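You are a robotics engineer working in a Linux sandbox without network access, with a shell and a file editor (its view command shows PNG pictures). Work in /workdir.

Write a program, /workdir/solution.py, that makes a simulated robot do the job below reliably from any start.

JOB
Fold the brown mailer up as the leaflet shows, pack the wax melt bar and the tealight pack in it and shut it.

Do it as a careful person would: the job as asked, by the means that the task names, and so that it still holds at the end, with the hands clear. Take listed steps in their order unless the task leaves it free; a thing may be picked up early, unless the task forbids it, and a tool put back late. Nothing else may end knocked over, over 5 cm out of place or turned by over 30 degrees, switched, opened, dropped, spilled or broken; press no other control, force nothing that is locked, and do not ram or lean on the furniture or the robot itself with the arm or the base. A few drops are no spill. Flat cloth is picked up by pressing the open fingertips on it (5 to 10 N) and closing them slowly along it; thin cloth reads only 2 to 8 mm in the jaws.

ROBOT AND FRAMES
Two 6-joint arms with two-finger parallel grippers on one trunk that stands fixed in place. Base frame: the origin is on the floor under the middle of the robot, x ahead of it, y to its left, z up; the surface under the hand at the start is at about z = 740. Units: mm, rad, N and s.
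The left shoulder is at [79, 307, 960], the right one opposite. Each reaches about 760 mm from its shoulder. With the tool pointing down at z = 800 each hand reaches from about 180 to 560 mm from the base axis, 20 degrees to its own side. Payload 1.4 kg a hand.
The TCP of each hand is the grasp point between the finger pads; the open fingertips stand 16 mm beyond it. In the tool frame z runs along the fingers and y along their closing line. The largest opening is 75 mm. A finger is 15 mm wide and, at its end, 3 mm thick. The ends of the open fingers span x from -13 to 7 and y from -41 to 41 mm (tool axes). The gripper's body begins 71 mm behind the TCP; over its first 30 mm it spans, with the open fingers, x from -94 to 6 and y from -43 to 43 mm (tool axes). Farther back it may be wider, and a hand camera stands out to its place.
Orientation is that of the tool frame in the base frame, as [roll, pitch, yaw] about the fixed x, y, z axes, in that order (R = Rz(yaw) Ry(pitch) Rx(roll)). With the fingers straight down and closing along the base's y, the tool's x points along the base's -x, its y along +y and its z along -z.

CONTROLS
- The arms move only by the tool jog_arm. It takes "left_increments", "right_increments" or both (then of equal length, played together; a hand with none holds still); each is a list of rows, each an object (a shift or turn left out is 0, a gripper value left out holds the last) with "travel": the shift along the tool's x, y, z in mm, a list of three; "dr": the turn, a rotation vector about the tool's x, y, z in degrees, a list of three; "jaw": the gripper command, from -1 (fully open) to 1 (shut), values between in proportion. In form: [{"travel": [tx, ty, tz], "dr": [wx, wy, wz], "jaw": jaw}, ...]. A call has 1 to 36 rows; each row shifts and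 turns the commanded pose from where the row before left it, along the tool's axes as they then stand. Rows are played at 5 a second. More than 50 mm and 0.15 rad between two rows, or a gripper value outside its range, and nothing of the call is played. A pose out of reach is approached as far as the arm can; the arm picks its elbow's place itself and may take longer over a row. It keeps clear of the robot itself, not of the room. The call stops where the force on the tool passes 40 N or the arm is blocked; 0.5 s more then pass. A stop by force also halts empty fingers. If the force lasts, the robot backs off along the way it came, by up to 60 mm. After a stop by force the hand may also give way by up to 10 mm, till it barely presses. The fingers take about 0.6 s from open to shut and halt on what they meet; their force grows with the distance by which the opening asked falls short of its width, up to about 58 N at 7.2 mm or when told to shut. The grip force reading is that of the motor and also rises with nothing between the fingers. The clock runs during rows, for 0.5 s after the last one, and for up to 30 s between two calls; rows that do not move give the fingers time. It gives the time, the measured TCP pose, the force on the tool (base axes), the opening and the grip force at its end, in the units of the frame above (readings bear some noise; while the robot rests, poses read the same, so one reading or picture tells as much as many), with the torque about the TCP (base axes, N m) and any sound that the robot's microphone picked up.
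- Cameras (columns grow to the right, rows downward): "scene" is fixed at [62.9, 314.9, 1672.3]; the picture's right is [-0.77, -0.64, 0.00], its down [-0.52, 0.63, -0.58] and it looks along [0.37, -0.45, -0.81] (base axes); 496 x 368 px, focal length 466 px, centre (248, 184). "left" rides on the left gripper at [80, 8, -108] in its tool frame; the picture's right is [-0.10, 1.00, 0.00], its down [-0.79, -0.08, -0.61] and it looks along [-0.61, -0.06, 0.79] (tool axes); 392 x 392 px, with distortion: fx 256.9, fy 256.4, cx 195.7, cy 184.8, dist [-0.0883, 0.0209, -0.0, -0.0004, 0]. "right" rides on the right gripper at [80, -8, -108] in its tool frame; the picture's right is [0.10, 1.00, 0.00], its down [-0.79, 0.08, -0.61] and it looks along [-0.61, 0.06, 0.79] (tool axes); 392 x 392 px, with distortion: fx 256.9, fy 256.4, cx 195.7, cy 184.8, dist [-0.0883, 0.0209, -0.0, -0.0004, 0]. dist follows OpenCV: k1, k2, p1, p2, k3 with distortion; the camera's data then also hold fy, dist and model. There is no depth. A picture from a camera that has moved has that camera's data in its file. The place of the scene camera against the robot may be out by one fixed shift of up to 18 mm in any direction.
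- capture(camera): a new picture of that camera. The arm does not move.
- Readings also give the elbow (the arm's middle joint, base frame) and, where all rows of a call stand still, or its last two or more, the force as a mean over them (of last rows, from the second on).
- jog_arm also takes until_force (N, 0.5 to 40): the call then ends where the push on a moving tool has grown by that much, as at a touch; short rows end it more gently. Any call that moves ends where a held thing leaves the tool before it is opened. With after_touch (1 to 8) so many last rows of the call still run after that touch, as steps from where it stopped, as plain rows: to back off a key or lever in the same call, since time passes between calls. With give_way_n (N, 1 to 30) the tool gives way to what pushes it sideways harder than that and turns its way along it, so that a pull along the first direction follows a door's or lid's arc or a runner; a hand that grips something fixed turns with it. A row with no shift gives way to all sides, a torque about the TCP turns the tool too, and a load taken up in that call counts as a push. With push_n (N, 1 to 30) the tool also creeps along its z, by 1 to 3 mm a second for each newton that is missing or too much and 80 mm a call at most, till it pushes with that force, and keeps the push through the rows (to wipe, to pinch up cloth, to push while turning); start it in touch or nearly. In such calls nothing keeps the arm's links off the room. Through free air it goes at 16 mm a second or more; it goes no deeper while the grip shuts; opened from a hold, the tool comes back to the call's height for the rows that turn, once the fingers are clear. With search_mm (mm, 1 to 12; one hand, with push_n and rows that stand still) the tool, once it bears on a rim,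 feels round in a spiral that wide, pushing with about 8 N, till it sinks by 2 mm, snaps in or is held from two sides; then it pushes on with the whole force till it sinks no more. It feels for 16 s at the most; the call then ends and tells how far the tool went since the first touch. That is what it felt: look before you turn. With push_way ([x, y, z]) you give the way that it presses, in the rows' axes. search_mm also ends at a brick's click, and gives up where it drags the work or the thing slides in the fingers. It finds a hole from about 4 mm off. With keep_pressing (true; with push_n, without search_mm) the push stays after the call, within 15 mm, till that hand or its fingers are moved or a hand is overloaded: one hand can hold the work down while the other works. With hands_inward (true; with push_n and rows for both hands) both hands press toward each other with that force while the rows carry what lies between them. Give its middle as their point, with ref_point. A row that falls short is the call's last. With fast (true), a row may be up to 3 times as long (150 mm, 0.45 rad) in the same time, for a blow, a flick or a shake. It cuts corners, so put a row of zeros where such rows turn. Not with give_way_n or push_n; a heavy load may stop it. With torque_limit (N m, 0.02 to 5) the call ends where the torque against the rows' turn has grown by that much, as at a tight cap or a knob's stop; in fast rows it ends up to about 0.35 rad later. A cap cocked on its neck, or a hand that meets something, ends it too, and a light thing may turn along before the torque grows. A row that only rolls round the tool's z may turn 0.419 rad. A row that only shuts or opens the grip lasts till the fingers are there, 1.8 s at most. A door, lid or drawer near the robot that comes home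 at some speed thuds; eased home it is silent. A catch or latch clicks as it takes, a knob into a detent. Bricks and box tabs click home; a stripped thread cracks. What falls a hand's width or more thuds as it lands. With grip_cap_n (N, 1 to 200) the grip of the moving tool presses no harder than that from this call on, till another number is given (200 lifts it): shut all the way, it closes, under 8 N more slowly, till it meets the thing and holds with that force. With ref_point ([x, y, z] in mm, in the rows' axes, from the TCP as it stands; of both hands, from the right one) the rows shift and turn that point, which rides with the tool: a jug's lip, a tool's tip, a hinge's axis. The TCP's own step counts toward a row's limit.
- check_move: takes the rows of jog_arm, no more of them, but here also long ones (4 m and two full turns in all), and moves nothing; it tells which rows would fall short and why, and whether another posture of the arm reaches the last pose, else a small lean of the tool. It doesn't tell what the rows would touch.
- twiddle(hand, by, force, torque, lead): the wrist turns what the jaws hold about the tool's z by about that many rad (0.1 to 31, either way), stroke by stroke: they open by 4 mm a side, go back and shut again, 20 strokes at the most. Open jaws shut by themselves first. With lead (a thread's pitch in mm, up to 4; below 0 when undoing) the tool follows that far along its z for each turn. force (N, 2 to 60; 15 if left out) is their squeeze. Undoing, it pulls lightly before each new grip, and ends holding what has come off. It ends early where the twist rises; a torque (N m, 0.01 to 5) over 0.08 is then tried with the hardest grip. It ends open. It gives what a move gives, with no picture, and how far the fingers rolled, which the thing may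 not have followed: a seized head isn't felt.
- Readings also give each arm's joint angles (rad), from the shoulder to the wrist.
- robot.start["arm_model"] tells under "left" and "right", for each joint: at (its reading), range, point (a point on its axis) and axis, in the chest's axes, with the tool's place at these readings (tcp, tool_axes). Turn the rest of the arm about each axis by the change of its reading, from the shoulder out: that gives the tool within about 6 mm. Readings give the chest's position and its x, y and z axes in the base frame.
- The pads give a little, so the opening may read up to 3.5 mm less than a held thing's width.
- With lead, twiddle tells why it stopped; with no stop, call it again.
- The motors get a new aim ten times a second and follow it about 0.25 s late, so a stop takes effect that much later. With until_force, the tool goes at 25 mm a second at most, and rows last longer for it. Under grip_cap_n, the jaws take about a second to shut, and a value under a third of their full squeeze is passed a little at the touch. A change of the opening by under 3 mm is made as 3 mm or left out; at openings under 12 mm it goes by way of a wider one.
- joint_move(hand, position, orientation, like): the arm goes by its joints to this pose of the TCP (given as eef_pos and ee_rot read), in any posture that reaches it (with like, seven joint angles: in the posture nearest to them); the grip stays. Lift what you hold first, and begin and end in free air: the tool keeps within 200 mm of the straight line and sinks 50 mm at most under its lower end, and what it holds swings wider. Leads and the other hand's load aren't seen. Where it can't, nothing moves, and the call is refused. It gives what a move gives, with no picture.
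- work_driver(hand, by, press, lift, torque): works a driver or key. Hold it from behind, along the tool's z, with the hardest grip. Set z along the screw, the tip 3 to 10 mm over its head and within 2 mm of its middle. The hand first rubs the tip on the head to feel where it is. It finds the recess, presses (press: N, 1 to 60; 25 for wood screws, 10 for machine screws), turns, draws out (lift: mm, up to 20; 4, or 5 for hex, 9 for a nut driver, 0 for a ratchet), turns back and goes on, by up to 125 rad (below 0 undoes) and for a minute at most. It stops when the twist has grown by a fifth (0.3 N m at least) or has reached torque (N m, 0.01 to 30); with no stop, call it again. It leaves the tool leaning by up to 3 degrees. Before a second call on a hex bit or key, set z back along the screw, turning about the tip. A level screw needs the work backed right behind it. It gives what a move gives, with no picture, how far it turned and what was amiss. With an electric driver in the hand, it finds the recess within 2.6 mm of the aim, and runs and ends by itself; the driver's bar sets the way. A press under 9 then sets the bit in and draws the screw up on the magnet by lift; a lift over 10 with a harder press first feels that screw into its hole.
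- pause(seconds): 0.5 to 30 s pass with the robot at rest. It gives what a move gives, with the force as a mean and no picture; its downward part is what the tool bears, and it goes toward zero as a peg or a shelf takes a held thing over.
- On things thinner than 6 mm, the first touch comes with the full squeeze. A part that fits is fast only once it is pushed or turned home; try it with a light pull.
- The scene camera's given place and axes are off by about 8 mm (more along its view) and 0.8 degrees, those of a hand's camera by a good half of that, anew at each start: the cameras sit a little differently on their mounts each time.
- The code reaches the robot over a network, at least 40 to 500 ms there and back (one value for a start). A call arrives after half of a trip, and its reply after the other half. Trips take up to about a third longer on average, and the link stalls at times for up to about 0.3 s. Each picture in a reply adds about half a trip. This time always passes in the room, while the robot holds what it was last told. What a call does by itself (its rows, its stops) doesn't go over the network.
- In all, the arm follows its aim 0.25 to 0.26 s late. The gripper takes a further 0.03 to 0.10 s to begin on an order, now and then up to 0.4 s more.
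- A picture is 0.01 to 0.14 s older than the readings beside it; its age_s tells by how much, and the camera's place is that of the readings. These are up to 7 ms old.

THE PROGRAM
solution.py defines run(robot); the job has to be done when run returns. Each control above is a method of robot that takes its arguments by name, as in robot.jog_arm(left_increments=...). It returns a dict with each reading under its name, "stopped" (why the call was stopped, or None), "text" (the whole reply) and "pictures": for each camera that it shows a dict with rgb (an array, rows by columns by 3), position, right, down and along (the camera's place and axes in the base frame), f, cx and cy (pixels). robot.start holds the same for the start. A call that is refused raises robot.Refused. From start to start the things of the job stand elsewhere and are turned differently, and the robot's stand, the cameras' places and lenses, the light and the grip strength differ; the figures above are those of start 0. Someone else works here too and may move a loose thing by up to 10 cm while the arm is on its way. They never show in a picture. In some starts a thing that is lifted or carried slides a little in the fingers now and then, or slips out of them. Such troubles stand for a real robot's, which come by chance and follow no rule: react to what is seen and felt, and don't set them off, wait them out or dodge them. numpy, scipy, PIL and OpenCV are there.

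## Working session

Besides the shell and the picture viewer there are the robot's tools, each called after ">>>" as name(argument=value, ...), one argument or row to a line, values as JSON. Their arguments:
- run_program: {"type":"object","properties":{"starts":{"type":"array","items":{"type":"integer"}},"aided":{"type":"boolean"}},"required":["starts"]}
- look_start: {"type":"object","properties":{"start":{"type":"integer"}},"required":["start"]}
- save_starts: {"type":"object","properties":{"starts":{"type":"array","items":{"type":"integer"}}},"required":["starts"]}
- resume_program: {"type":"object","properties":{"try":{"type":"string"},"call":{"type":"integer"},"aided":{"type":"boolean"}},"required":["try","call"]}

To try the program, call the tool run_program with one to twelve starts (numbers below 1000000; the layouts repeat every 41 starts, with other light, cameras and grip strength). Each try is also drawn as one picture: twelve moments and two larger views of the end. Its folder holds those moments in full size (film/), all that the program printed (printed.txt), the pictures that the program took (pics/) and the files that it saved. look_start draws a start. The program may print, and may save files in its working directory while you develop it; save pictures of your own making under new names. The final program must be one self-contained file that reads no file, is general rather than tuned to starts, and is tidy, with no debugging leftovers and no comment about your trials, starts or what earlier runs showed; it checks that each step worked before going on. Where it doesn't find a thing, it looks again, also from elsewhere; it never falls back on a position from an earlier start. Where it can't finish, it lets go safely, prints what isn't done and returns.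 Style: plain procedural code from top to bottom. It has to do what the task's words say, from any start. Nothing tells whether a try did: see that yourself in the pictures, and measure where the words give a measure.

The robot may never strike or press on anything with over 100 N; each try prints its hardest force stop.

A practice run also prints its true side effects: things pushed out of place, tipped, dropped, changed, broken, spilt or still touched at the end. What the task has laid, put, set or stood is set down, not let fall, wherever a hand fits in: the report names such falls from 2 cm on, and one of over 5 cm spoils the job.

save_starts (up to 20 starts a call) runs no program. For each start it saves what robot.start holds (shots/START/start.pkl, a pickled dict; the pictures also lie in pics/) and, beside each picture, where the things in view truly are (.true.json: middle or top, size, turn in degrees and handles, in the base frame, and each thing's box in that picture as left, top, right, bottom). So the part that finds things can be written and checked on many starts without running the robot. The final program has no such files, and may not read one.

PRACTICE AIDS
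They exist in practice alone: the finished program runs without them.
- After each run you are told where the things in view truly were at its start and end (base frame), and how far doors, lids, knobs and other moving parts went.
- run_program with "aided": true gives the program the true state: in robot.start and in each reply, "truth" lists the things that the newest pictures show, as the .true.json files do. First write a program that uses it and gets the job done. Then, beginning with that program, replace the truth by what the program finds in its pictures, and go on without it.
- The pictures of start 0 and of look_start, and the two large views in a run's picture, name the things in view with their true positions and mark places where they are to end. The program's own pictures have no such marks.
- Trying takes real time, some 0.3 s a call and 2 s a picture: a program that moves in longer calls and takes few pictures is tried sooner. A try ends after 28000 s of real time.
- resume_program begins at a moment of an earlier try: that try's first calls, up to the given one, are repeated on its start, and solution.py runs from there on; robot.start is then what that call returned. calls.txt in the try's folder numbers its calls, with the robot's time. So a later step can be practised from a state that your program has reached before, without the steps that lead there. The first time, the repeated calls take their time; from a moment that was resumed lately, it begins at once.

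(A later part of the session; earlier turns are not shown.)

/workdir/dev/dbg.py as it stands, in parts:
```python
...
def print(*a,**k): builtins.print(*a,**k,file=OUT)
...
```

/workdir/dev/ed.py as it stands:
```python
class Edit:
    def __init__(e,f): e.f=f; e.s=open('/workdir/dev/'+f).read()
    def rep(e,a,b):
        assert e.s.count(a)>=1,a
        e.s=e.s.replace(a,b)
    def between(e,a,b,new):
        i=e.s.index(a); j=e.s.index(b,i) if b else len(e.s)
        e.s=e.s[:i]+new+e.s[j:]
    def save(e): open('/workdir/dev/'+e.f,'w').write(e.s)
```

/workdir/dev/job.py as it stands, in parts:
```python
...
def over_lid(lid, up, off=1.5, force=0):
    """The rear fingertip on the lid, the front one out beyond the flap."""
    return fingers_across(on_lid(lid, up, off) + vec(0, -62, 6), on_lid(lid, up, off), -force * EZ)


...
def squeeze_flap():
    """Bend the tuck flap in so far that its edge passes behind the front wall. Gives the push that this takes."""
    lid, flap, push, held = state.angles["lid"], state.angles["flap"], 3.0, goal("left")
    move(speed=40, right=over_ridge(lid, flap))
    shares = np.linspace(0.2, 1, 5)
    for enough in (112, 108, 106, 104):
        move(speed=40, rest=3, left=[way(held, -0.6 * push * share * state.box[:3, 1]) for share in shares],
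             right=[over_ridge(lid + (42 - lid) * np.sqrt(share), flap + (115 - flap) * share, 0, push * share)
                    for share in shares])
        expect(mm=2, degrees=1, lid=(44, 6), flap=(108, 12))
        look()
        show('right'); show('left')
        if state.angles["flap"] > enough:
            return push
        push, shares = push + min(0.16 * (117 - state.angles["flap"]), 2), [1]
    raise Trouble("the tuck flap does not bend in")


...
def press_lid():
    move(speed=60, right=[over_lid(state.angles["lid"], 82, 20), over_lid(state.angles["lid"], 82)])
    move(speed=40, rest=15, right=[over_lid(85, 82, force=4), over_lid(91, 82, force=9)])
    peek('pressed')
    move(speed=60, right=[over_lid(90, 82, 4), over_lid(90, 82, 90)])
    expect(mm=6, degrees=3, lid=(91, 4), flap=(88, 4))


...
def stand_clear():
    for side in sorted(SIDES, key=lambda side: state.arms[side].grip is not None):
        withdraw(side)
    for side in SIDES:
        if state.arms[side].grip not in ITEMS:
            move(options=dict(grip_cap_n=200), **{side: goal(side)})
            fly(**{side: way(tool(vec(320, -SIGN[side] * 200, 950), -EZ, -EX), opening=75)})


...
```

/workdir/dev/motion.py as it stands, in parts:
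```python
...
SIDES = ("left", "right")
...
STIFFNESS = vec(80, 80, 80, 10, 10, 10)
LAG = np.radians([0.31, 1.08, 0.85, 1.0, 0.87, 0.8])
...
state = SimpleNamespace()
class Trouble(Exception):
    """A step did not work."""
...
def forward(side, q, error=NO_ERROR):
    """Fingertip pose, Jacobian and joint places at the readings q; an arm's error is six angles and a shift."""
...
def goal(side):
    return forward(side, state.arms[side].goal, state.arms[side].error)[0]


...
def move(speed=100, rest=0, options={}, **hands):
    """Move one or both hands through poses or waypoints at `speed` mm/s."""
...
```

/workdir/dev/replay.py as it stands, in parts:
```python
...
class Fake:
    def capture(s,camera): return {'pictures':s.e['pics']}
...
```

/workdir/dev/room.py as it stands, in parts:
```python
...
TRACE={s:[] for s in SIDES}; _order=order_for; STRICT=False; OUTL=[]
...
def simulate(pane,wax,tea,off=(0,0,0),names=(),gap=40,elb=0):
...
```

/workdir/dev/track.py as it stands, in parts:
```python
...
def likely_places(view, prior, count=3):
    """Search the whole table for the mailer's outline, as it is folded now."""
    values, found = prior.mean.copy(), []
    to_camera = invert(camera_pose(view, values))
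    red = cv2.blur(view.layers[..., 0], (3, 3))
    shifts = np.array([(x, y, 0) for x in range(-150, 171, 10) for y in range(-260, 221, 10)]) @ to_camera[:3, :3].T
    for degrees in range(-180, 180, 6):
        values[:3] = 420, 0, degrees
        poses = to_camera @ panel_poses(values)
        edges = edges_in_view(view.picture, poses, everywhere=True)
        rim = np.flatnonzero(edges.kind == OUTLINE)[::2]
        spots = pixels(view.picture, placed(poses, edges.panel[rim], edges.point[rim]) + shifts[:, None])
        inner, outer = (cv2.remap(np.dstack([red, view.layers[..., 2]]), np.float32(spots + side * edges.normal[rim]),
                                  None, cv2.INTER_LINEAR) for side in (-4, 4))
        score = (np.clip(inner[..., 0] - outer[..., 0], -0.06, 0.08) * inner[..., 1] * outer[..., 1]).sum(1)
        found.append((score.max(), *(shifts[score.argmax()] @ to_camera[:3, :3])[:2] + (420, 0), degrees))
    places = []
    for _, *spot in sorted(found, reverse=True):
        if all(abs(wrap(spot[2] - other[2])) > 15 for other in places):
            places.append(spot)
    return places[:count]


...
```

```bash
cd /workdir/dev; cat room.py | head -40; cat clash.py | head -50; cat exp.py; cat b.sh
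```

```text
# offline: clearance of the arms from the panes and the leaflet, and the elbow's bend
import sys,pickle,inspect
for f in ('motion.py','model.py','see.py','track.py','job.py'): exec(compile(open('/workdir/dev/'+f).read(),f,'exec'))
src=open('/workdir/dev/clash.py').read(); exec(src[src.index('def hand_cloud'):src.index('PART=')])
np.set_printoptions(precision=0,suppress=True,linewidth=200)
def cyl(a,b,r):
    z=unit(b-a); x=unit(np.cross(z,(0.3,0.5,0.8))); y=np.cross(z,x)
    return np.array([p+r*(cosd(t)*x+sind(t)*y) for p in np.linspace(a,b,int(np.linalg.norm(b-a)/5)+2) for t in range(0,360,15)])
def cloud(side,q,gap):
    pose,J,P=forward(side,q); ax=J[3:].T
    return np.vstack([apply(pose,hand_cloud(gap)[:,:3]),cyl(P[4]-5*ax[4],P[4]+45*ax[4],30),cyl(P[3]-35*ax[3],P[3]+35*ax[3],30),cyl(P[3],P[4]+20*ax[4],25),cyl(P[2],P[3],28)])
def pane_gap(W):
    return min(np.linalg.norm(np.maximum(abs(W-(x,y,801))-(1.5,43.5,62),0),axis=1).min() for x,y in ((PANE[0],PANE[1]),(PANE[0],PANE[1]+125),(PANE[0]+120,PANE[1])))
TRACE={s:[] for s in SIDES}; _order=order_for; STRICT=False; OUTL=[]
def order_for(side,q,force=np.zeros(3)):
    TRACE[side].append(q); return _order(side,q,force)
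def play(rows,**o):
    line=[f.lineno for f in inspect.stack() if f.filename=='job.py'][::-1]
    for side in rows:
        arm=state.arms[side]; T=TRACE[side]
        for r in rows[side]:
            if r[1] is not None: arm.jaw=jaw_for(r[1])
        if T:
            g=min(pane_gap(cloud(side,q,(1-arm.jaw)*37.5)) for q in T) if side=='left' else 999
            e=min(q[2] for q in T)
            if g<GAP: OUTL.append('%s %s PANE %.0f'%(s.__name__,line,g))
            if e<ELB: OUTL.append('%s %s %s elbow %.2f'%(s.__name__,line,side[0],e))
        TRACE[side]=[]; state.reply[side+"_opening"]=41 if s.__name__[:4]=="pack" else 4
    state.clicks+=1; return True
exec(src[src.index('def read_joints'):src.index("if __name__")].replace('def locate','def _locate'))
def locate(side,name):
    g=grasp_of(side,state.items[name]); fly(**{side: way(above(g,125), opening=72)}); return g
def simulate(pane,wax,tea,off=(0,0,0),names=(),gap=40,elb=0):
    global s,PANE,GAP,ELB,print
    PANE,GAP,ELB=pane,gap,elb; OUTL.clear(); keep=print; print=lambda *a:None
    st=pickle.load(open('/workdir/shots/0/start.pkl','rb')); set_up(SimpleNamespace(start=st)); start_tracking(); state.views=[0,0]; s=survey
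    state.items={'tealight pack':flat_pose(*tea),'wax melt bar':flat_pose(*wax)}
    overlook()
    def slide(target): expect(box=flat_pose(target[0,3]+off[0],target[1,3]+off[1],heading(target)+off[2]))
    globals()['slide_blank']=slide; expect(box=flat_pose(400,0,-90))
import sys,pickle,inspect
for f in ('motion.py','model.py','see.py','track.py','job.py'): exec(compile(open('/workdir/dev/'+f).read(),f,'exec'))
np.set_printoptions(precision=0,suppress=True,linewidth=200)
def hand_cloud(gap):
    P=[]
    for d in np.arange(0,88,4.):
        t=np.interp(d,(0,10,20,30,40,50,65,87),(6,8,12,18,28,39,61,61))/2
        for x in np.linspace(-6-d,6,int((12+d)/5)+2):
            for s in(-1,1):
                for y in (gap/2,min(gap/2+t,max(43,gap/2+5))): P.append((x,s*y,-d,0 if d<18 else 1))
    for d in (88,95,102,110,117):
        for x in np.arange(-94,7,6.): P+=[(x,s*(52 if d>90 else 43),-d,2) for s in(-1,1)]
        for y in np.arange(-43,44,6.): P+=[(x,y,-d,2) for x in(-94,6)]
    for d in np.arange(120,230,10.): P+=[(-44+36*cosd(a),36*sind(a),-d,3) for a in range(0,360,15)]
    P+=[(80+a,b,-124+c-12,4) for a in(-22,-11,0,11,22) for b in(-28,-14,0,14,28) for c in(-22,0,14)]
    P+=[(x,y,-160,4) for x in range(0,80,8) for y in(-10,10)]
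    return np.array(P,float)
PART=['tip','finger','body','wrist','camera']
DT=[cv2.distanceTransform(np.uint8(PANEL_MAP!=k),cv2.DIST_L2,5) for k in range(len(NAMES))]
def gaps(W):
    out=[]
    for k,T in enumerate(panel_poses(state.belief.mean)):
        q=apply(invert(T),W); c=np.round(q[:,:2]-MAP_CORNER); cc=np.clip(c,0,(449,399)).astype(int)
        out.append(np.hypot(DT[k][cc[:,1],cc[:,0]]+np.linalg.norm(c-cc,axis=1),q[:,2]-1.5))
    return np.array(out)
TRACE={s:[] for s in SIDES}; _order=order_for; LIMIT=14; STRICT=False
def order_for(side,q,force=np.zeros(3)):
    TRACE[side].append(forward(side,q)[0]); return _order(side,q,force)
def play(rows,**o):
    from scipy.spatial import cKDTree
    line=[f.lineno for f in inspect.stack() if f.filename=='job.py'][::-1]; text=''; n=len(next(iter(rows.values()))); C={}
    for side in SIDES:
        arm=state.arms[side]; T=TRACE[side] or [goal(side)]; best={}; C[side]=[]
        for k in range(n):
            if side in rows and rows[side][k][1] is not None: arm.jaw=jaw_for(rows[side][k][1])
            H=hand_cloud((1-arm.jaw)*37.5); C[side].append(apply(T[min(k,len(T)-1)],H[:,:3]))
            if side not in rows or k>=len(T): continue
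            for W in ([C[side][-1]]+([(C[side][-1]+C[side][-2])/2] if k else [])):
              G=gaps(W)
              for p in range(5):
                g=G[:,H[:,3]==p].min(1); i=g.argmin()
                if g[i]<best.get(p,(LIMIT if p else 0,))[0]: best[p]=(g[i],NAMES[i],k)
                z=W[H[:,3]==p,2].min()-740
                if p>1 and z<best.get(p,(LIMIT,))[0]: best[p]=(z,'table',k)
        if best: text+=' %s:'%side[0]+','.join('%s-%s %.0f@%d/%d'%(PART[p],v[1].replace('left','l').replace('right','r'),v[0],v[2]+1,n) for p,v in best.items())
        TRACE[side]=[]; state.reply[side+"_opening"]=41 if s.__name__[:4]=="pack" else 4
    d=min(cKDTree(a).query(b)[0].min() for a,b in list(zip(*C.values()))[::2])
    if d<25: text+=' HANDS %.0f'%d
    if text and SHOW: print('  ',line,text)
    state.clicks+=1; return True

#!/bin/bash
# usage: b.sh [-r run mark] files...
cd /workdir/dev
if [ "$1" = -r ]; then R=$(ls -d ../runs/$2*); M=$3; shift 3; cat "$@" > ../solution.py
python3 - $R $M <<'P'
import sys,pickle,base64,os,types
m=pickle.load(open(sys.argv[1]+'/marks.pkl','rb'))
if sys.argv[2] not in m: print('marks:',list(m)); sys.exit()
b=m[sys.argv[2]]; open('../solution.py','a').write('\nRESUME=%r\n'%base64.b64encode(b))
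print('resume',os.path.basename(sys.argv[1]),'call',pickle.loads(b)[1])
P
else cat "$@" > ../solution.py; fi
```

```bash
cd /workdir/dev; cat > sing.py <<'E'
# offline: how much force the joints' friction can read as, along the whole job
import sys,pickle,inspect,itertools
src0=open('/workdir/dev/room.py').read(); exec(src0[:src0.index('def simulate')])
print(src0[src0.index('def simulate'):])
E
python3 sing.py; sed -n 50,90p clash.py
```

```text
def simulate(pane,wax,tea,off=(0,0,0),names=(),gap=40,elb=0):
    global s,PANE,GAP,ELB,print
    PANE,GAP,ELB=pane,gap,elb; OUTL.clear(); keep=print; print=lambda *a:None
    st=pickle.load(open('/workdir/shots/0/start.pkl','rb')); set_up(SimpleNamespace(start=st)); start_tracking(); state.views=[0,0]; s=survey
    state.items={'tealight pack':flat_pose(*tea),'wax melt bar':flat_pose(*wax)}
    overlook()
    def slide(target): expect(box=flat_pose(target[0,3]+off[0],target[1,3]+off[1],heading(target)+off[2]))
    globals()['slide_blank']=slide; expect(box=flat_pose(400,0,-90))
    for s in STEPS[2:]:
        try: s()
        except Trouble as t: OUTL.append('T %s'%t)
        if s.__name__=='raise_back_wall': expect(back=(54,3),lid=(2,2))
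        if names and s.__name__==names[-1]: break
    print=keep
    return list(OUTL)
if __name__=='__main__':
    for a in (((503,420),(342,278,86),(371,-387,83),(-2,-8,0)),((503,420),(342,278,86),(371,-387,83),(-4,-1,2)),((553,370),(412,173,86),(425,-410,83)),((653,520),(525,331,101),(480,-256,79))):
        print(a); print('\n'.join('   '+l for l in simulate(*a)))

    state.clicks+=1; return True
def read_joints(side): return state.arms[side].goal if hasattr(state.arms[side],'goal') else np.array(state.reply[side+"_joint angles"])[JOINTS]
def look(*a): state.last_angles=dict(state.angles)
def peek(t): pass
def show(*a): pass
CNT=[0]
def find_item(view,name,floor):
    CNT[0]+=1; return 1,state.box@frame(origin=((-12,3)[CNT[0]%2==0],5,0))
def report_packed(*a): pass
state.views=[0,0]
def slip_of(*a): return 0
def locate(side,name):
    fly(**{side: way(above(grasp_of(side, state.items[name]), 125), opening=72)}); return grasp_of(side,state.items[name])
def take_view(*a): pass
def note_items(*a): pass
def report_item(*a): pass
if __name__=='__main__':
    st=pickle.load(open('/workdir/shots/0/start.pkl','rb')); set_up(SimpleNamespace(start=st)); start_tracking(); state.views=[0,0]
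    middle=float(sys.argv[1]); names=sys.argv[2:]; SHOW=False; s=survey
    state.items={'tealight pack':flat_pose(430,middle-300,90),'wax melt bar':flat_pose(430,middle+290,90)}
    expect(box=flat_pose(WORK_X,free_middle(250,250)-75,3)); overlook(); _print=print
    for s in STEPS[2:]:
        SHOW=not names or any(s.__name__.startswith(n) for n in names)
        print=_print if SHOW else lambda *a:None
        print(s.__name__)
        try: s()
        except Trouble as t: print('  T',t)
        if s.__name__=='lift_lid': expect(back=(6,3))
        if s.__name__=='raise_back_wall': expect(back=(54,3),lid=(2,2))
```

```bash
cd /workdir/dev; cat > sing.py <<'E'
# offline: how much force the joints' friction can read as, along the whole job
import sys,pickle,inspect,itertools
src0=open('/workdir/dev/room.py').read(); exec(src0[:src0.index("if __name__=='__main__':\n    for a")])
SG=np.array(list(itertools.product((-1,1),repeat=6)))
def worst(side,q):
    J=forward(side,q)[1].copy(); J[:3]/=1000
    return np.linalg.norm(np.linalg.solve(J.T,(SG*STIFFNESS*LAG).T)[:3],axis=0).max()
def play(rows,**o):
    line=[f.lineno for f in inspect.stack() if f.filename=='job.py'][::-1]
    for side in rows:
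        T=TRACE[side]
        if T:
            w=[worst(side,q) for q in T]; k=int(np.argmax(w))
            if w[k]>LIM or (ONLY and s.__name__==ONLY): OUTL.append('%s %s %s %.0f @%d/%d %s'%(s.__name__,line,side[0],w[k],k,len(T),np.round(T[k],2).tolist()))
        TRACE[side]=[]; state.reply[side+"_opening"]=41 if s.__name__[:4]=="pack" else 4
    state.clicks+=1; return True
LIM=float(sys.argv[1]); ONLY=sys.argv[2] if len(sys.argv)>2 else ''
print('\n'.join(simulate((553,370),(412,300,86),(425,-330,83))))
E
python3 sing.py 22 shut_lid
```

```text
pack_wax [747, 737, 663] l 22 @2/3 [0.76, 0.89, 0.96, 1.29, 1.57, -0.81]
pack_wax [747, 737, 663] l 22 @2/3 [0.76, 0.89, 0.96, 1.29, 1.57, -0.81]
pack_tealights [751, 737, 663] r 22 @2/3 [0.76, 0.89, 0.96, 1.29, 1.57, -0.81]
pack_tealights [751, 737, 663] r 22 @3/4 [0.76, 0.89, 0.96, 1.29, 1.57, -0.81]
fold_wings [837, 784] r 29 @15/16 [0.01, 1.14, 0.84, 1.5, 0.38, -1.26]
fold_wings [838, 797, 794] r 27 @0/10 [0.02, 1.11, 0.89, 1.44, 0.37, -1.22]
fold_wings [838, 799, 794] r 24 @1/2 [0.19, 1.1, 1.04, 1.1, 0.3, -1.01]
fold_wings [840, 784] l 29 @15/16 [0.01, 1.13, 0.84, 1.5, 0.38, -1.26]
fold_wings [841, 797, 794] l 27 @0/10 [0.02, 1.11, 0.89, 1.44, 0.37, -1.22]
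fold_wings [841, 797, 794] r 24 @0/10 [0.19, 1.1, 1.04, 1.1, 0.3, -1.01]
fold_wings [841, 798, 794] r 24 @0/4 [0.19, 1.1, 1.04, 1.1, 0.3, -1.01]
fold_wings [841, 799, 794] l 24 @1/2 [0.19, 1.1, 1.03, 1.1, 0.3, -1.01]
fold_wings [841, 799, 794] r 24 @0/2 [0.19, 1.1, 1.04, 1.1, 0.3, -1.01]
fold_wings [845, 808] r 22 @0/12 [0.19, 1.05, 1.11, 1.0, 0.31, -0.93]
fold_wings [845, 810] r 29 @3/4 [0.01, 1.14, 0.84, 1.5, 0.38, -1.26]
fold_wings [846] r 25 @0/4 [-0.02, 1.02, 0.92, 1.5, 0.46, -1.22]
fold_wings [847, 819, 72, 65] l 24 @0/1 [0.19, 1.1, 1.03, 1.1, 0.3, -1.01]
fold_wings [847, 821] l 24 @0/23 [0.19, 1.1, 1.03, 1.1, 0.3, -1.01]
shut_lid [942, 928] l 17 @8/9 [0.11, 0.85, 1.27, 1.37, 0.69, -0.2]
shut_lid [942, 928] r 18 @0/9 [-0.05, 0.75, 1.21, 1.35, 0.57, -1.18]
shut_lid [943] r 28 @6/7 [0.57, 0.79, 0.82, 1.48, 0.96, -0.9]
shut_lid [946, 882] l 36 @11/16 [0.29, 1.32, 0.68, 1.19, 0.64, 0.14]
shut_lid [946, 884] r 25 @0/4 [0.57, 0.78, 0.9, 1.42, 0.96, -0.9]
shut_lid [947, 908, 891] r 20 @0/4 [0.57, 0.75, 1.07, 1.28, 0.96, -0.89]
shut_lid [947, 908, 894] l 33 @0/12 [0.34, 1.33, 0.74, 1.12, 0.64, 0.17]
shut_lid [947, 908, 894] r 17 @0/12 [0.58, 0.71, 1.21, 1.14, 0.99, -0.88]
shut_lid [947, 908, 894] l 33 @0/1 [0.34, 1.33, 0.74, 1.12, 0.64, 0.17]
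shut_lid [947, 908, 894] r 13 @0/1 [0.64, 0.53, 1.65, 0.65, 1.14, -0.85]
shut_lid [947, 908, 894] l 33 @0/1 [0.34, 1.33, 0.74, 1.12, 0.64, 0.17]
shut_lid [947, 908, 894] r 13 @0/1 [0.64, 0.53, 1.65, 0.65, 1.14, -0.85]
shut_lid [947, 911] r 12 @0/18 [0.65, 0.51, 1.69, 0.6, 1.16, -0.85]
shut_lid [947, 918] l 33 @0/16 [0.34, 1.33, 0.74, 1.12, 0.64, 0.17]
shut_lid [947, 918] r 12 @14/16 [0.67, 0.54, 1.75, 0.58, 1.11, -0.81]
shut_lid [947, 921] r 13 @3/4 [0.66, 0.49, 1.63, 0.75, 1.11, -0.82]
shut_lid [948] l 36 @2/8 [0.29, 1.32, 0.68, 1.22, 0.64, 0.12]
shut_lid [949, 933] r 13 @0/7 [0.67, 0.47, 1.68, 0.71, 1.11, -0.81]
shut_lid [949, 934] r 12 @0/3 [0.71, 0.47, 1.87, 0.51, 1.12, -0.77]
shut_lid [949, 936] r 13 @8/9 [0.71, 0.35, 1.69, 0.81, 1.12, -0.77]
shut_lid [950, 928] l 27 @0/7 [0.18, 1.13, 0.86, 1.37, 0.66, -0.06]
shut_lid [950, 928] r 13 @6/7 [-0.07, 0.17, 2.12, 0.63, 0.54, -1.31]
```

```bash
cd /workdir; cat > solution.py <<'E'
def run(robot):
    print(robot.start["text"][:1800])
    import numpy as np
    from PIL import Image
    for c in ("right","left","scene"):
        robot.capture(camera=c)
E
sed -n 380,386p runs/107_start49/calls.txt
```

```text
380 791.9 s capture
381 795.9 s jog_arm
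382 797.9 s jog_arm
383 799.4 s jog_arm
384 800.6 s jog_arm
385 802.9 s jog_arm
386 803.7 s joint_move
```

>>> resume_program(
  try="107_start49",
  call=383,
  aided=true,
)

```text
start 49: the program ran to its end; ended at 800 s after 3 calls; force stops 1, the hardest at 40 N; side effects: order box lid is still touched; picture: runs/108_start49/film.png
truly, at the start (base frame, mm): brown mailer middle [450.0, 124.0, 741.0], turned -66.0 degrees; wax melt bar middle [454.0, 404.0, 749.0], turned -87.0 degrees; brown mailer inside top [454.0, 126.0, 743.0], turned -66.0 degrees; tealight pack middle [427.0, -265.0, 749.0], turned -88.0 degrees; brown mailer right front ear middle [419.0, -7.0, 741.0], turned to -0.0 degrees (shut 90.0, open 0.0); brown mailer front wall middle [375.0, 90.0, 741.0], turned to 0.0 degrees (shut 90.0, open 0.0); brown mailer right outer wall middle [499.0, 14.0, 741.0], turned to -0.0 degrees (shut 90.0, open 0.0); brown mailer right wall top middle [513.0, -18.0, 741.0], turned to -0.0 degrees (shut 90.0, open 0.0); brown mailer left front ear middle [332.0, 189.0, 741.0], turned to -0.0 degrees (shut 90.0, open 0.0); brown mailer right inner wall middle [527.0, -49.0, 741.0], turned to -0.0 degrees (shut 90.0, open 0.0); lavender pane middle [603.0, 570.0, 807.0], turned -90.0 degrees; brown mailer left outer wall middle [401.0, 234.0, 741.0], turned to -0.0 degrees (shut 90.0, open 0.0); brown mailer right back ear middle [568.0, 59.0, 741.0], turned to 0.0 degrees (shut 90.0, open 0.0); brown mailer left inner wall middle [374.0, 296.0, 741.0], turned to -0.0 degrees (shut 90.0, open 0.0); heather pane middle [603.0, 695.0, 807.0], turned -90.0 degrees; brown mailer back wall middle [526.0, 158.0, 741.0], turned to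 -0.0 degrees (shut 90.0, open 0.0)
truly, at the end (base frame, mm): brown mailer front wall middle [326.0, -29.0, 773.0], turned to 89.2 degrees (shut 90.0, open 0.0); brown mailer tuck flap middle [329.0, -29.0, 772.0], turned to 88.1 degrees (shut 90.0, open 0.0); brown mailer lid middle [378.0, -26.0, 802.0], turned to 91.5 degrees (shut 90.0, open 0.0); brown mailer left wall top middle [372.0, 59.0, 804.0], turned to 92.7 degrees (shut 90.0, open 0.0); brown mailer right front ear middle [354.0, -113.0, 772.0], turned to 89.4 degrees (shut 90.0, open 0.0); brown mailer right wall top middle [383.0, -111.0, 804.0], turned to 94.0 degrees (shut 90.0, open 0.0); brown mailer right lid wing middle [384.0, -99.0, 779.0], turned to 98.8 degrees (shut 90.0, open 0.0); brown mailer right inner wall middle [383.0, -107.0, 773.0], turned to 85.3 degrees (shut 90.0, open 0.0); brown mailer left lid wing middle [374.0, 46.0, 780.0], turned to 103.1 degrees (shut 90.0, open 0.0); brown mailer right outer wall middle [383.0, -114.0, 773.0], turned to 89.6 degrees (shut 90.0, open 0.0); brown mailer left inner wall middle [372.0, 55.0, 774.0], turned to 86.6 degrees (shut 90.0, open 0.0); brown mailer left outer wall middle [372.0, 62.0, 773.0], turned to 89.6 degrees (shut 90.0, open 0.0); brown mailer back wall middle [428.0, -23.0, 773.0], turned to 91.2 degrees (shut 90.0, open 0.0); mailer leaflet middle [861.0, 86.0, 873.0], turned -78.0 degrees
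truly, parts that move: brown mailer right front ear turns from 90 (shut) to 0 (open) degrees: -0 at the start, -19.5 to 145.3 on the way, 89.4 at the end; brown mailer front wall turns from 90 (shut) to 0 (open) degrees: 0 at the start, 0 to 143.6 on the way, 89.2 at the end; brown mailer right outer wall turns from 90 (shut) to 0 (open) degrees: -0 at the start, -0 to 90.4 on the way, 89.6 at the end; brown mailer right wall top turns from 90 (shut) to 0 (open) degrees: -0 at the start, -0 to 99.3 on the way, 94 at the end; brown mailer left front ear turns from 90 (shut) to 0 (open) degrees: -0 at the start, -19.5 to 147.8 on the way, 89.4 at the end; brown mailer right inner wall turns from 90 (shut) to 0 (open) degrees: -0 at the start, -0 to 109.8 on the way, 85.3 at the end; brown mailer left outer wall turns from 90 (shut) to 0 (open) degrees: -0 at the start, -0 to 90.4 on the way, 89.6 at the end; brown mailer right back ear turns from 90 (shut) to 0 (open) degrees: 0 at the start, -4.7 to 140 on the way, 89.5 at the end
time_s: 799.4
left_eef_pos: [459.3, 57.5, 854.4]
left_ee_rot: [-2.265, -0.279, 2.972]
left_force: [0.4, -0.2, 0.6]
left_ft_torque: [0.01, -0.01, -0.04]
left_opening: 0.0
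left_finger_force: 36.8
left_joint angles: [0.257, 1.248, 0.0, 0.668, 1.403, 0.675, 0.133]
left_elbow: [321.1, 232.1, 1044.1]
right_eef_pos: [321.9, -28.4, 825.1]
right_ee_rot: [3.105, 0.529, -1.491]
right_force: [0.0, -0.7, 2.8]
right_ft_torque: [-0.01, -0.14, -0.05]
right_opening: 64.1
right_finger_force: 0.0
right_joint angles: [0.695, 0.401, 0.0, 2.004, 0.443, 1.124, -0.899]
right_elbow: [154.8, -221.0, 1203.0]
right joints allow a turn about the tool's z of: [3.142, -1.047]
chest position: [-0.2, 0.1, 959.9]
chest axes: [[1.0, 0.0, 0.0001], [0.0, 1.0, 0.0], [-0.0001, 0.0, 1.0]]
stops so far: 1, the hardest at 40 N
stopped in row 4 (right hand): the force on the tool passed its limit at 40 N (the readings are from after the stop); the commanded pose is now the measured one
```

```bash
cd /workdir; ls runs/108_start49 runs/108_start49/pics runs/108_start49/film; cat runs/108_start49/printed.txt | head -30; grep -n "def bring_blank" -A11 dev/job.py; grep -n "def recover" -A10 dev/job.py
```

```text
runs/108_start49:
calls.txt
film
film.png
pics
printed.txt
solution.py

runs/108_start49/film:
00_0s.png
01_42s.png
02_77s.png
03_100s.png
04_150s.png
05_191s.png
06_278s.png
07_348s.png
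08_480s.png
09_596s.png
10_785s.png
11_800s.png

runs/108_start49/pics:
434_right.json
434_right.png
435_left.json
435_left.png
436_scene.json
436_scene.png
time_s: 799.4
left_eef_pos: [459.3, 57.5, 854.4]
left_ee_rot: [-2.265, -0.279, 2.972]
left_force: [0.4, -0.2, 0.6]
left_ft_torque: [0.01, -0.01, -0.04]
left_opening: 0.0
left_finger_force: 36.8
left_joint angles: [0.257, 1.248, 0.0, 0.668, 1.403, 0.675, 0.133]
left_elbow: [321.1, 232.1, 1044.1]
right_eef_pos: [321.9, -28.4, 825.1]
right_ee_rot: [3.105, 0.529, -1.491]
right_force: [0.0, -0.7, 2.8]
right_ft_torque: [-0.01, -0.14, -0.05]
right_opening: 64.1
right_finger_force: 0.0
right_joint angles: [0.695, 0.401, 0.0, 2.004, 0.443, 1.124, -0.899]
right_elbow: [154.8, -221.0, 1203.0]
right joints allow a turn about the tool's z of: [3.142, -1.047]
chest position: [-0.2, 0.1, 959.9]
chest axes: [[1.0, 0.0, 0.0001], [0.0, 1.0, 0.0], [-0.0001, 0.0, 1.0]]
stops so far: 1, the hardest at 40 N
stopped in row 4 (right hand): the force on the tool passed its limit at 40 N (the readings are from after the stop); the commanded pose is now the measured one
137:def bring_blank():
138-    """Slide the blank to where both hands reach it, with room for a finger beyond the tuck flap."""
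139-    target = flat_pose(WORK_X, free_middle(232, 230) - 75, 3)
140-    limits = WORK_X + 10, max(state.items["wax melt bar"][1, 3] - 75, target[1, 3] + FLAP_TIP + 10)
141-    for _ in range(10):
142-        if is_placed(target, 18, 7) and (apply(state.box, FLAP_TIP * EY)[:2] < limits).all():
143-            return
144-        slide_blank(target)
145-        look()
146-    raise Trouble("the blank does not slide to where both hands reach it")
147-
148-
1013:def recover():
1014-    """After a mishap: take the hands away and see how things stand."""
1015-    stand_clear()
1016-    expect(tilt=(state.belief.mean[TILT], 3), **{name: (0.6 * angle, 8) for name, angle in state.angles.items() if angle > 120})
1017-    if state.views:
1018-        look_anew()
1019-        if not state.tried:
1020-            note_items(state.views)
1021-
1022-
1023-def put_back(side):
```

```bash
cd /workdir/dev; python3 - <<'E'
from ed import Edit
e=Edit('job.py')
e.rep('''    move(speed=40, rest=15, right=[over_lid(85, 82, force=4), over_lid(91, 82, force=9)])
''','''    move(speed=10, rest=12, right=[over_lid(lid, 82, force=force) for lid, force in ((86, 2), (89, 4), (91, 6), (91, 7.5), (91, 9))])
'''.replace('''right=[over_lid(lid, 82, force=force) for lid, force in ((86, 2), (89, 4), (91, 6), (91, 7.5), (91, 9))])''','''right=[over_lid(min(84 + force, 91), 82, force=force) for force in range(1, 10)])'''))
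e.save()
E
grep -n "def press_lid" -A7 job.py; ./X 107_start49 shut_lid
```

```text
932:def press_lid():
933-    move(speed=60, right=[over_lid(state.angles["lid"], 82, 20), over_lid(state.angles["lid"], 82)])
934-    move(speed=10, rest=12, right=[over_lid(min(84 + force, 91), 82, force=force) for force in range(1, 10)])
935-    peek('pressed')
936-    move(speed=60, right=[over_lid(90, 82, 4), over_lid(90, 82, 90)])
937-    expect(mm=6, degrees=3, lid=(91, 4), flap=(88, 4))
938-
939-
resume 107_start49 call 356
```

>>> resume_program(
  try="107_start49",
  call=356,
  aided=true,
)

```text
start 49: the program ran to its end; ended at 849 s after 52 calls; force stops 0; side effects: none; picture: runs/109_start49/film.png
truly, at the start (base frame, mm): brown mailer middle [450.0, 124.0, 741.0], turned -66.0 degrees; wax melt bar middle [454.0, 404.0, 749.0], turned -87.0 degrees; brown mailer inside top [454.0, 126.0, 743.0], turned -66.0 degrees; tealight pack middle [427.0, -265.0, 749.0], turned -88.0 degrees; brown mailer right front ear middle [419.0, -7.0, 741.0], turned to -0.0 degrees (shut 90.0, open 0.0); brown mailer front wall middle [375.0, 90.0, 741.0], turned to 0.0 degrees (shut 90.0, open 0.0); brown mailer right outer wall middle [499.0, 14.0, 741.0], turned to -0.0 degrees (shut 90.0, open 0.0); brown mailer right wall top middle [513.0, -18.0, 741.0], turned to -0.0 degrees (shut 90.0, open 0.0); brown mailer left front ear middle [332.0, 189.0, 741.0], turned to -0.0 degrees (shut 90.0, open 0.0); brown mailer right inner wall middle [527.0, -49.0, 741.0], turned to -0.0 degrees (shut 90.0, open 0.0); lavender pane middle [603.0, 570.0, 807.0], turned -90.0 degrees; brown mailer left outer wall middle [401.0, 234.0, 741.0], turned to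 -0.0 degrees (shut 90.0, open 0.0); brown mailer right back ear middle [568.0, 59.0, 741.0], turned to 0.0 degrees (shut 90.0, open 0.0); brown mailer left inner wall middle [374.0, 296.0, 741.0], turned to -0.0 degrees (shut 90.0, open 0.0); heather pane middle [603.0, 695.0, 807.0], turned -90.0 degrees; brown mailer back wall middle [526.0, 158.0, 741.0], turned to -0.0 degrees (shut 90.0, open 0.0)
truly, at the end (base frame, mm): brown mailer middle [435.0, -19.0, 741.0], turned -76.0 degrees; wax melt bar middle [424.0, -24.0, 752.0], turned -77.0 degrees; brown mailer inside top [439.0, -18.0, 743.0], turned -76.0 degrees; tealight pack middle [425.0, -25.0, 770.0], turned -79.0 degrees; brown mailer tuck flap middle [415.0, -24.0, 891.0], turned to 68.5 degrees (shut 90.0, open 0.0); brown mailer left lid wing middle [427.0, 53.0, 839.0], turned to 103.1 degrees (shut 90.0, open 0.0); brown mailer left wall top middle [415.0, 64.0, 804.0], turned to 92.6 degrees (shut 90.0, open 0.0); brown mailer right lid wing middle [461.0, -88.0, 839.0], turned to 98.7 degrees (shut 90.0, open 0.0); brown mailer left outer wall middle [414.0, 67.0, 773.0], turned to 89.6 degrees (shut 90.0, open 0.0); brown mailer left inner wall middle [416.0, 60.0, 774.0], turned to 86.7 degrees (shut 90.0, open 0.0); brown mailer lid middle [464.0, -12.0, 849.0], turned to 27.4 degrees (shut 90.0, open 0.0); brown mailer right wall top middle [456.0, -102.0, 804.0], turned to 93.9 degrees (shut 90.0, open 0.0); brown mailer front wall middle [385.0, -32.0, 773.0], turned to 89.5 degrees (shut 90.0, open 0.0); brown mailer right inner wall middle [455.0, -98.0, 773.0], turned to 85.4 degrees (shut 90.0, open 0.0); brown mailer right outer wall middle [456.0, -105.0, 773.0], turned to 89.6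 degrees (shut 90.0, open 0.0); brown mailer back wall middle [485.0, -7.0, 773.0], turned to 89.7 degrees (shut 90.0, open 0.0)
truly, parts that move: brown mailer right front ear turns from 90 (shut) to 0 (open) degrees: -0 at the start, -19.5 to 145.3 on the way, 89.4 at the end; brown mailer front wall turns from 90 (shut) to 0 (open) degrees: 0 at the start, 0 to 143.6 on the way, 89.5 at the end; brown mailer right outer wall turns from 90 (shut) to 0 (open) degrees: -0 at the start, -0 to 90.4 on the way, 89.6 at the end; brown mailer right wall top turns from 90 (shut) to 0 (open) degrees: -0 at the start, -0 to 99.3 on the way, 93.9 at the end; brown mailer left front ear turns from 90 (shut) to 0 (open) degrees: -0 at the start, -19.5 to 147.8 on the way, 89.4 at the end; brown mailer right inner wall turns from 90 (shut) to 0 (open) degrees: -0 at the start, -0 to 109.8 on the way, 85.4 at the end; brown mailer left outer wall turns from 90 (shut) to 0 (open) degrees: -0 at the start, -0 to 90.4 on the way, 89.6 at the end; brown mailer right back ear turns from 90 (shut) to 0 (open) degrees: 0 at the start, -4.7 to 140 on the way, 89.4 at the end
shut_lid: the tuck flap does not bend in
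shut_lid: a move was stopped: left hand out of reach, approached as far as the a
shut_lid: a move was stopped: stopped in row 1 (left hand): the arm was blocked
```

```bash
cd /workdir; cat runs/109_start49/dev.txt; sed -n 350,412p runs/109_start49/calls.txt | tr '\n' ';'; echo; sed -n 350,383p runs/107_start49/calls.txt | tr '\n' ';'
```

```text
shut_lid 749 c356
  L0 c359 q0.49 [393 -23 y-86] back=91 flap=58 front=90 lbe=90 lfe=89 li=87 llw=103 lo=90 lt=93 lid=24 rbe=90 rfe=89 ri=85 rlw=99 ro=90 rt=94 | lt~85 li~95 rt~84 ri~93
  L1 c362 q0.61 [393 -23 y-86]  | lt~85 li~95 rt~84
  L2 c366 q0.49 [385 -24 y-86]  | d[8 -5 -2] | lt~85 li~95 rt~84 ri~94
  L3 c370 q0.65 [383 -24 y-86] flap=110 lid=44 | d[8 -7 -1] | lt~85 li~95 rt~84
 r goal [ -3.8  -7.9 106.6] err [4.4 0.2 0.3] felt [-1.   2.6 -2.6] [383 -24 y-86] 
 l goal [-3.1 56.4 42.8] err [1.4 4.2 8.8] felt [ 0.6 -3.1 -0.8] [383 -24 y-86] 
  L4 c373 q0.60 [383 -24 y-86] flap=115 | d[8 -7 -1] | flap~104 lt~85 li~95 rt~84
 r goal [  0.5  -7.7 106.7] err [1.8 3.  1. ] felt [-0.5  4.6 -3.8] [383 -24 y-86] 
 l goal [-3.1 55.9 41.7] err [0.8 4.5 6.8] felt [ 0.7 -3.9 -2.1] [383 -24 y-86] 
  L5 c376 q0.59 [383 -24 y-86]  | d[8 -7 -1] | flap~104 lt~85 li~95 rt~84
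 r goal [ -0.4  -6.2 107. ] err [2.4 1.6 0.5] felt [-0.8  6.7 -5.2] [383 -24 y-86] 
 l goal [-2.9 56.4 42.1] err [0.5 4.  6.3] felt [ 0.1 -5.4 -1.7] [383 -24 y-86] 
  L6 c379 q0.59 [383 -24 y-86]  | d[7 -7 -1] | flap~103 lt~85 li~95 rt~84
 r goal [  0.7  -6.9 106.4] err [2.7 2.4 0.9] felt [-1.1  8.6 -6.3] [383 -24 y-86] 
 l goal [-3.7 56.7 41. ] err [0.9 4.  6.2] felt [-0.6 -6.3 -1.2] [383 -24 y-86] 
TROUBLE the tuck flap does not bend in
IK left miss 4 lean 9 [0.12, 1.0, 0.68, 1.5, 0.79, 0.11]
  L7 c392 q0.37* [435 -19 y-76] flap=68 lid=27 | d[7 -1 178] | lid~-2 flap~101 lt~85 li~95 rt~84 ri~93
shut_lid 802 c392
STOP right hand out of reach, approached as far as the arm can: row 6 (row 6: the arm would meet the other arm; short by 3.0 mm and 0.017 rad)
STOP right hand out of reach, approached as far as the arm can: row 1 (row 1: the arm would meet the other arm; short by 9.0 mm and 0.052 rad)
STOP right hand out of reach, approached as far as the arm can: row 1 (row 1: the arm would meet the other arm; short by 19.0 mm and 0.087 rad)
STOP left hand out of reach, approached as far as the arm can: row 1 (row 1: the arm would meet the other arm; short by 5.0 mm and 0.035 rad)
TROUBLE a move was stopped: left hand out of reach, approached as far as the arm can: row 1 (row 1: the arm would meet the other arm; short by 5.0 mm and 0.035 rad)
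STOP left hand out of reach, approached as far as the arm can: row 1 (row 1: the arm would meet the other arm; short by 10.0 mm and 0.035 rad)
  L8 c405 q0.36* [435 -19 y-76]  | d[9 0 178] | lid~-7 flap~99 lt~85 li~95 rt~84 ri~94
shut_lid 836 c405
STOP right hand out of reach, approached as far as the arm can: row 7 (row 7: the arm would meet the other arm; short by 4.0 mm and 0.017 rad)
STOP left hand out of reach, approached as far as the arm can: row 1 (row 1: the arm would meet the other arm; short by 8.0 mm and 0.07 rad)
STOP stopped in row 1 (left hand): the arm was blocked (arm near the other arm); the commanded pose is now the measured one
TROUBLE a move was stopped: stopped in row 1 (left hand): the arm was blocked (arm near the other arm); the commanded pose is now the measured one
350 733.5 s jog_arm;351 741.2 s jog_arm;352 744.1 s jog_arm;353 747.7 s jog_arm;354 749.1 s jog_arm;355 749.3 s capture;356 749.5 s capture;357 754.2 s jog_arm;358 754.4 s capture;359 754.6 s capture;360 762.3 s jog_arm;361 762.5 s capture;362 762.6 s capture;363 767.5 s jog_arm;364 768.9 s jog_arm;365 769.0 s capture;366 769.2 s capture;367 771.1 s jog_arm;368 775.2 s jog_arm;369 775.4 s capture;370 775.5 s capture;371 777.9 s jog_arm;372 778.0 s capture;373 778.2 s capture;374 780.1 s jog_arm;375 780.3 s capture;376 780.5 s capture;377 782.4 s jog_arm;378 782.5 s capture;379 782.7 s capture;380 784.4 s jog_arm;381 786.9 s jog_arm;382 788.5 s jog_arm;383 789.8 s jog_arm;384 792.7 s jog_arm;385 794.0 s jog_arm;386 794.8 s jog_arm;387 797.5 s jog_arm;388 798.3 s jog_arm;389 802.0 s jog_arm;390 802.1 s capture;391 802.3 s capture;392 802.5 s capture;393 826.1 s jog_arm;394 827.0 s jog_arm;395 827.8 s jog_arm;396 828.7 s jog_arm;397 829.5 s jog_arm;398 832.0 s jog_arm;399 832.8 s joint_move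;400 833.7 s jog_arm;401 835.5 s jog_arm;402 836.4 s joint_move;403 836.5 s capture;404 836.7 s capture;405 836.9 s capture;406 847.3 s jog_arm;407 848.2 s jog_arm;408 848.9 s jog_arm;
350 733.5 s jog_arm;351 741.2 s jog_arm;352 744.1 s jog_arm;353 747.7 s jog_arm;354 749.1 s jog_arm;355 749.3 s capture;356 749.5 s capture;357 756.0 s jog_arm;358 756.1 s capture;359 756.3 s capture;360 764.0 s jog_arm;361 764.1 s capture;362 764.3 s capture;363 768.9 s jog_arm;364 770.3 s jog_arm;365 770.5 s capture;366 770.6 s capture;367 772.6 s jog_arm;368 776.7 s jog_arm;369 776.8 s capture;370 777.0 s capture;371 779.3 s jog_arm;372 779.5 s capture;373 779.7 s capture;374 784.8 s jog_arm;375 784.9 s capture;376 785.1 s capture;377 790.1 s jog_arm;378 791.6 s jog_arm;379 791.7 s capture;380 791.9 s capture;381 795.9 s jog_arm;382 797.9 s jog_arm;383 799.4 s jog_arm;
```

View /workdir/runs/109_start49/film.png

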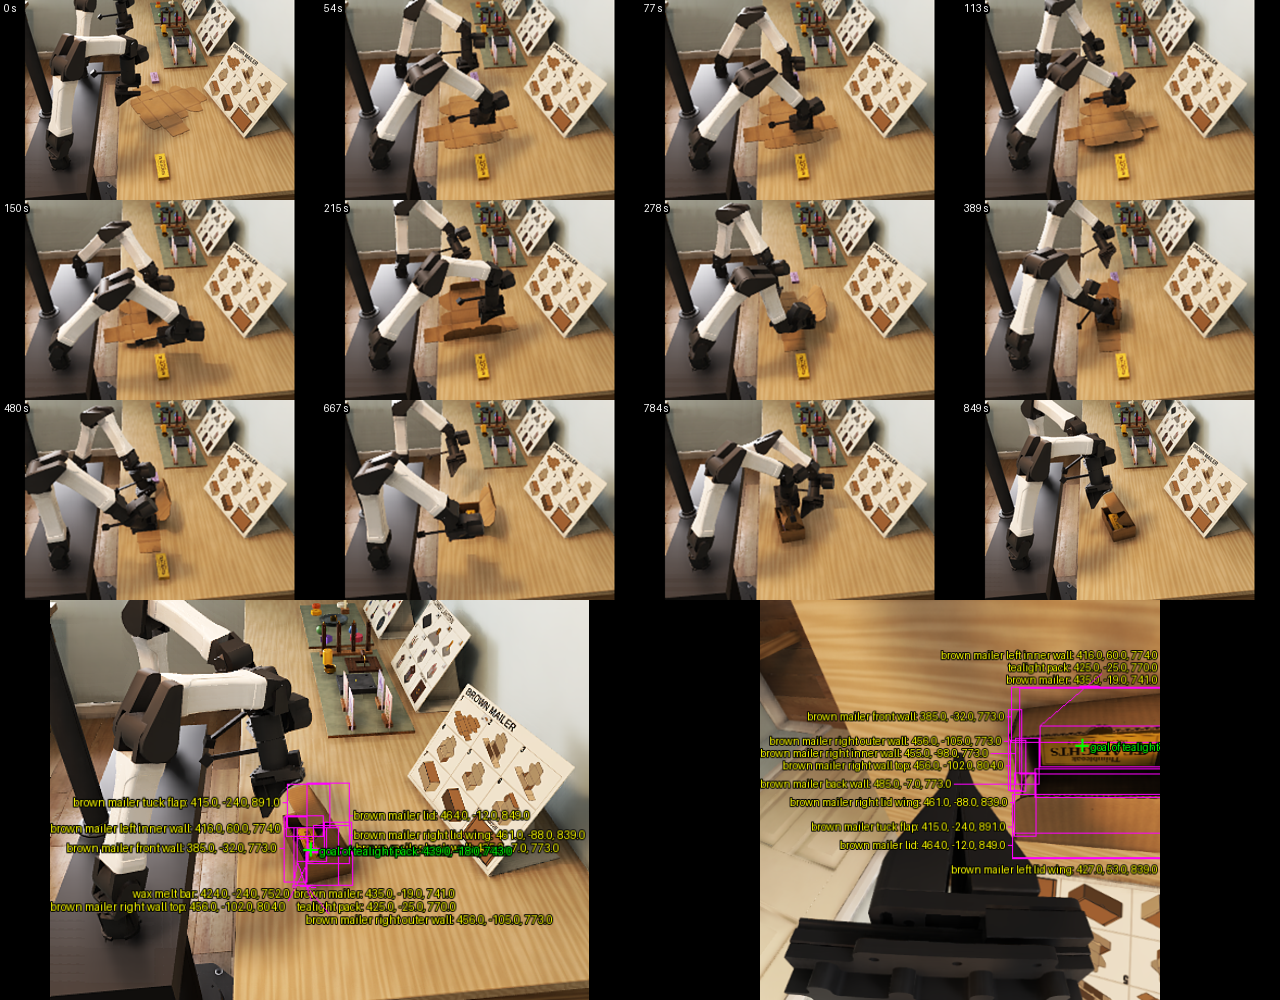

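```bash
cd /workdir/dev; python3 - <<'E'
from ed import Edit
e=Edit('track.py')
e.rep('''    """Search the whole table for the mailer's outline, as it is folded now."""
    values, found = prior.mean.copy(), []
''','''    """Search the whole table for the mailer's outline; once seen, it is not taken to have turned right round."""
    values, found, swing = prior.mean.copy(), [], 72 if state.views else 180
''')
e.rep("    for degrees in range(-180, 180, 6):\n","    for degrees in prior.mean[2] + np.arange(-swing, swing, 6):\n")
e.save()
e=Edit('job.py')
e.rep("for enough in (112, 108, 106, 104):","for enough in (112, 108, 101, 95):")
e.rep('''    for side in sorted(SIDES, key=lambda side: state.arms[side].grip is not None):
''','''    for side in sorted(SIDES, key=lambda side: (state.arms[side].grip is not None, -goal(side)[2, 3])):
''')
e.save()
E
cat > exp.py <<'E'
_sq=squeeze_flap; ONCE=[0]
def squeeze_flap():
    p=_sq(); ONCE[0]+=1
    if ONCE[0]==1: raise Trouble('test')
    return p
E
./X 107_start49 shut_lid
```

```text
resume 107_start49 call 356
```

>>> resume_program(
  try="107_start49",
  call=356,
  aided=true,
)

```text
start 49: the program ran to its end; ended at 885 s after 71 calls; force stops 0; side effects: none; picture: runs/110_start49/film.png
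truly, at the start (base frame, mm): brown mailer middle [450.0, 124.0, 741.0], turned -66.0 degrees; wax melt bar middle [454.0, 404.0, 749.0], turned -87.0 degrees; brown mailer inside top [454.0, 126.0, 743.0], turned -66.0 degrees; tealight pack middle [427.0, -265.0, 749.0], turned -88.0 degrees; brown mailer right front ear middle [419.0, -7.0, 741.0], turned to -0.0 degrees (shut 90.0, open 0.0); brown mailer front wall middle [375.0, 90.0, 741.0], turned to 0.0 degrees (shut 90.0, open 0.0); brown mailer right outer wall middle [499.0, 14.0, 741.0], turned to -0.0 degrees (shut 90.0, open 0.0); brown mailer right wall top middle [513.0, -18.0, 741.0], turned to -0.0 degrees (shut 90.0, open 0.0); brown mailer left front ear middle [332.0, 189.0, 741.0], turned to -0.0 degrees (shut 90.0, open 0.0); brown mailer right inner wall middle [527.0, -49.0, 741.0], turned to -0.0 degrees (shut 90.0, open 0.0); lavender pane middle [603.0, 570.0, 807.0], turned -90.0 degrees; brown mailer left outer wall middle [401.0, 234.0, 741.0], turned to -0.0 degrees (shut 90.0, open 0.0); brown mailer right back ear middle [568.0, 59.0, 741.0], turned to 0.0 degrees (shut 90.0, open 0.0); brown mailer left inner wall middle [374.0, 296.0, 741.0], turned to -0.0 degrees (shut 90.0, open 0.0); heather pane middle [603.0, 695.0, 807.0], turned -90.0 degrees; brown mailer back wall middle [526.0, 158.0, 741.0], turned to -0.0 degrees (shut 90.0, open 0.0)
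truly, at the end (base frame, mm): brown mailer right wall top middle [365.0, -116.0, 804.0], turned to 93.9 degrees (shut 90.0, open 0.0); brown mailer right outer wall middle [366.0, -119.0, 773.0], turned to 89.6 degrees (shut 90.0, open 0.0); brown mailer right lid wing middle [365.0, -104.0, 779.0], turned to 98.6 degrees (shut 90.0, open 0.0); brown mailer right inner wall middle [365.0, -112.0, 773.0], turned to 85.4 degrees (shut 90.0, open 0.0); brown mailer left wall top middle [340.0, 53.0, 804.0], turned to 92.6 degrees (shut 90.0, open 0.0); brown mailer lid middle [353.0, -32.0, 802.0], turned to 91.5 degrees (shut 90.0, open 0.0); brown mailer left outer wall middle [339.0, 56.0, 773.0], turned to 89.6 degrees (shut 90.0, open 0.0); brown mailer left inner wall middle [340.0, 49.0, 774.0], turned to 86.7 degrees (shut 90.0, open 0.0); brown mailer left lid wing middle [343.0, 40.0, 780.0], turned to 102.9 degrees (shut 90.0, open 0.0); brown mailer front wall middle [301.0, -40.0, 773.0], turned to 89.2 degrees (shut 90.0, open 0.0); brown mailer tuck flap middle [304.0, -39.0, 772.0], turned to 88.1 degrees (shut 90.0, open 0.0); brown mailer back wall middle [403.0, -24.0, 773.0], turned to 91.2 degrees (shut 90.0, open 0.0)
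truly, parts that move: brown mailer right front ear turns from 90 (shut) to 0 (open) degrees: -0 at the start, -0 to 89.4 on the way, 89.4 at the end; brown mailer front wall turns from 90 (shut) to 0 (open) degrees: 0 at the start, 0 to 89.5 on the way, 89.2 at the end; brown mailer right outer wall turns from 90 (shut) to 0 (open) degrees: -0 at the start, -0 to 89.6 on the way, 89.6 at the end; brown mailer right wall top turns from 90 (shut) to 0 (open) degrees: -0 at the start, -0 to 94 on the way, 93.9 at the end; brown mailer left front ear turns from 90 (shut) to 0 (open) degrees: -0 at the start, -0 to 89.4 on the way, 89.4 at the end; brown mailer right inner wall turns from 90 (shut) to 0 (open) degrees: -0 at the start, -0 to 85.4 on the way, 85.4 at the end; brown mailer left outer wall turns from 90 (shut) to 0 (open) degrees: -0 at the start, -0 to 89.6 on the way, 89.6 at the end; brown mailer right back ear turns from 90 (shut) to 0 (open) degrees: 0 at the start, 0 to 0 on the way, 0 at the end
shut_lid: test
END
```

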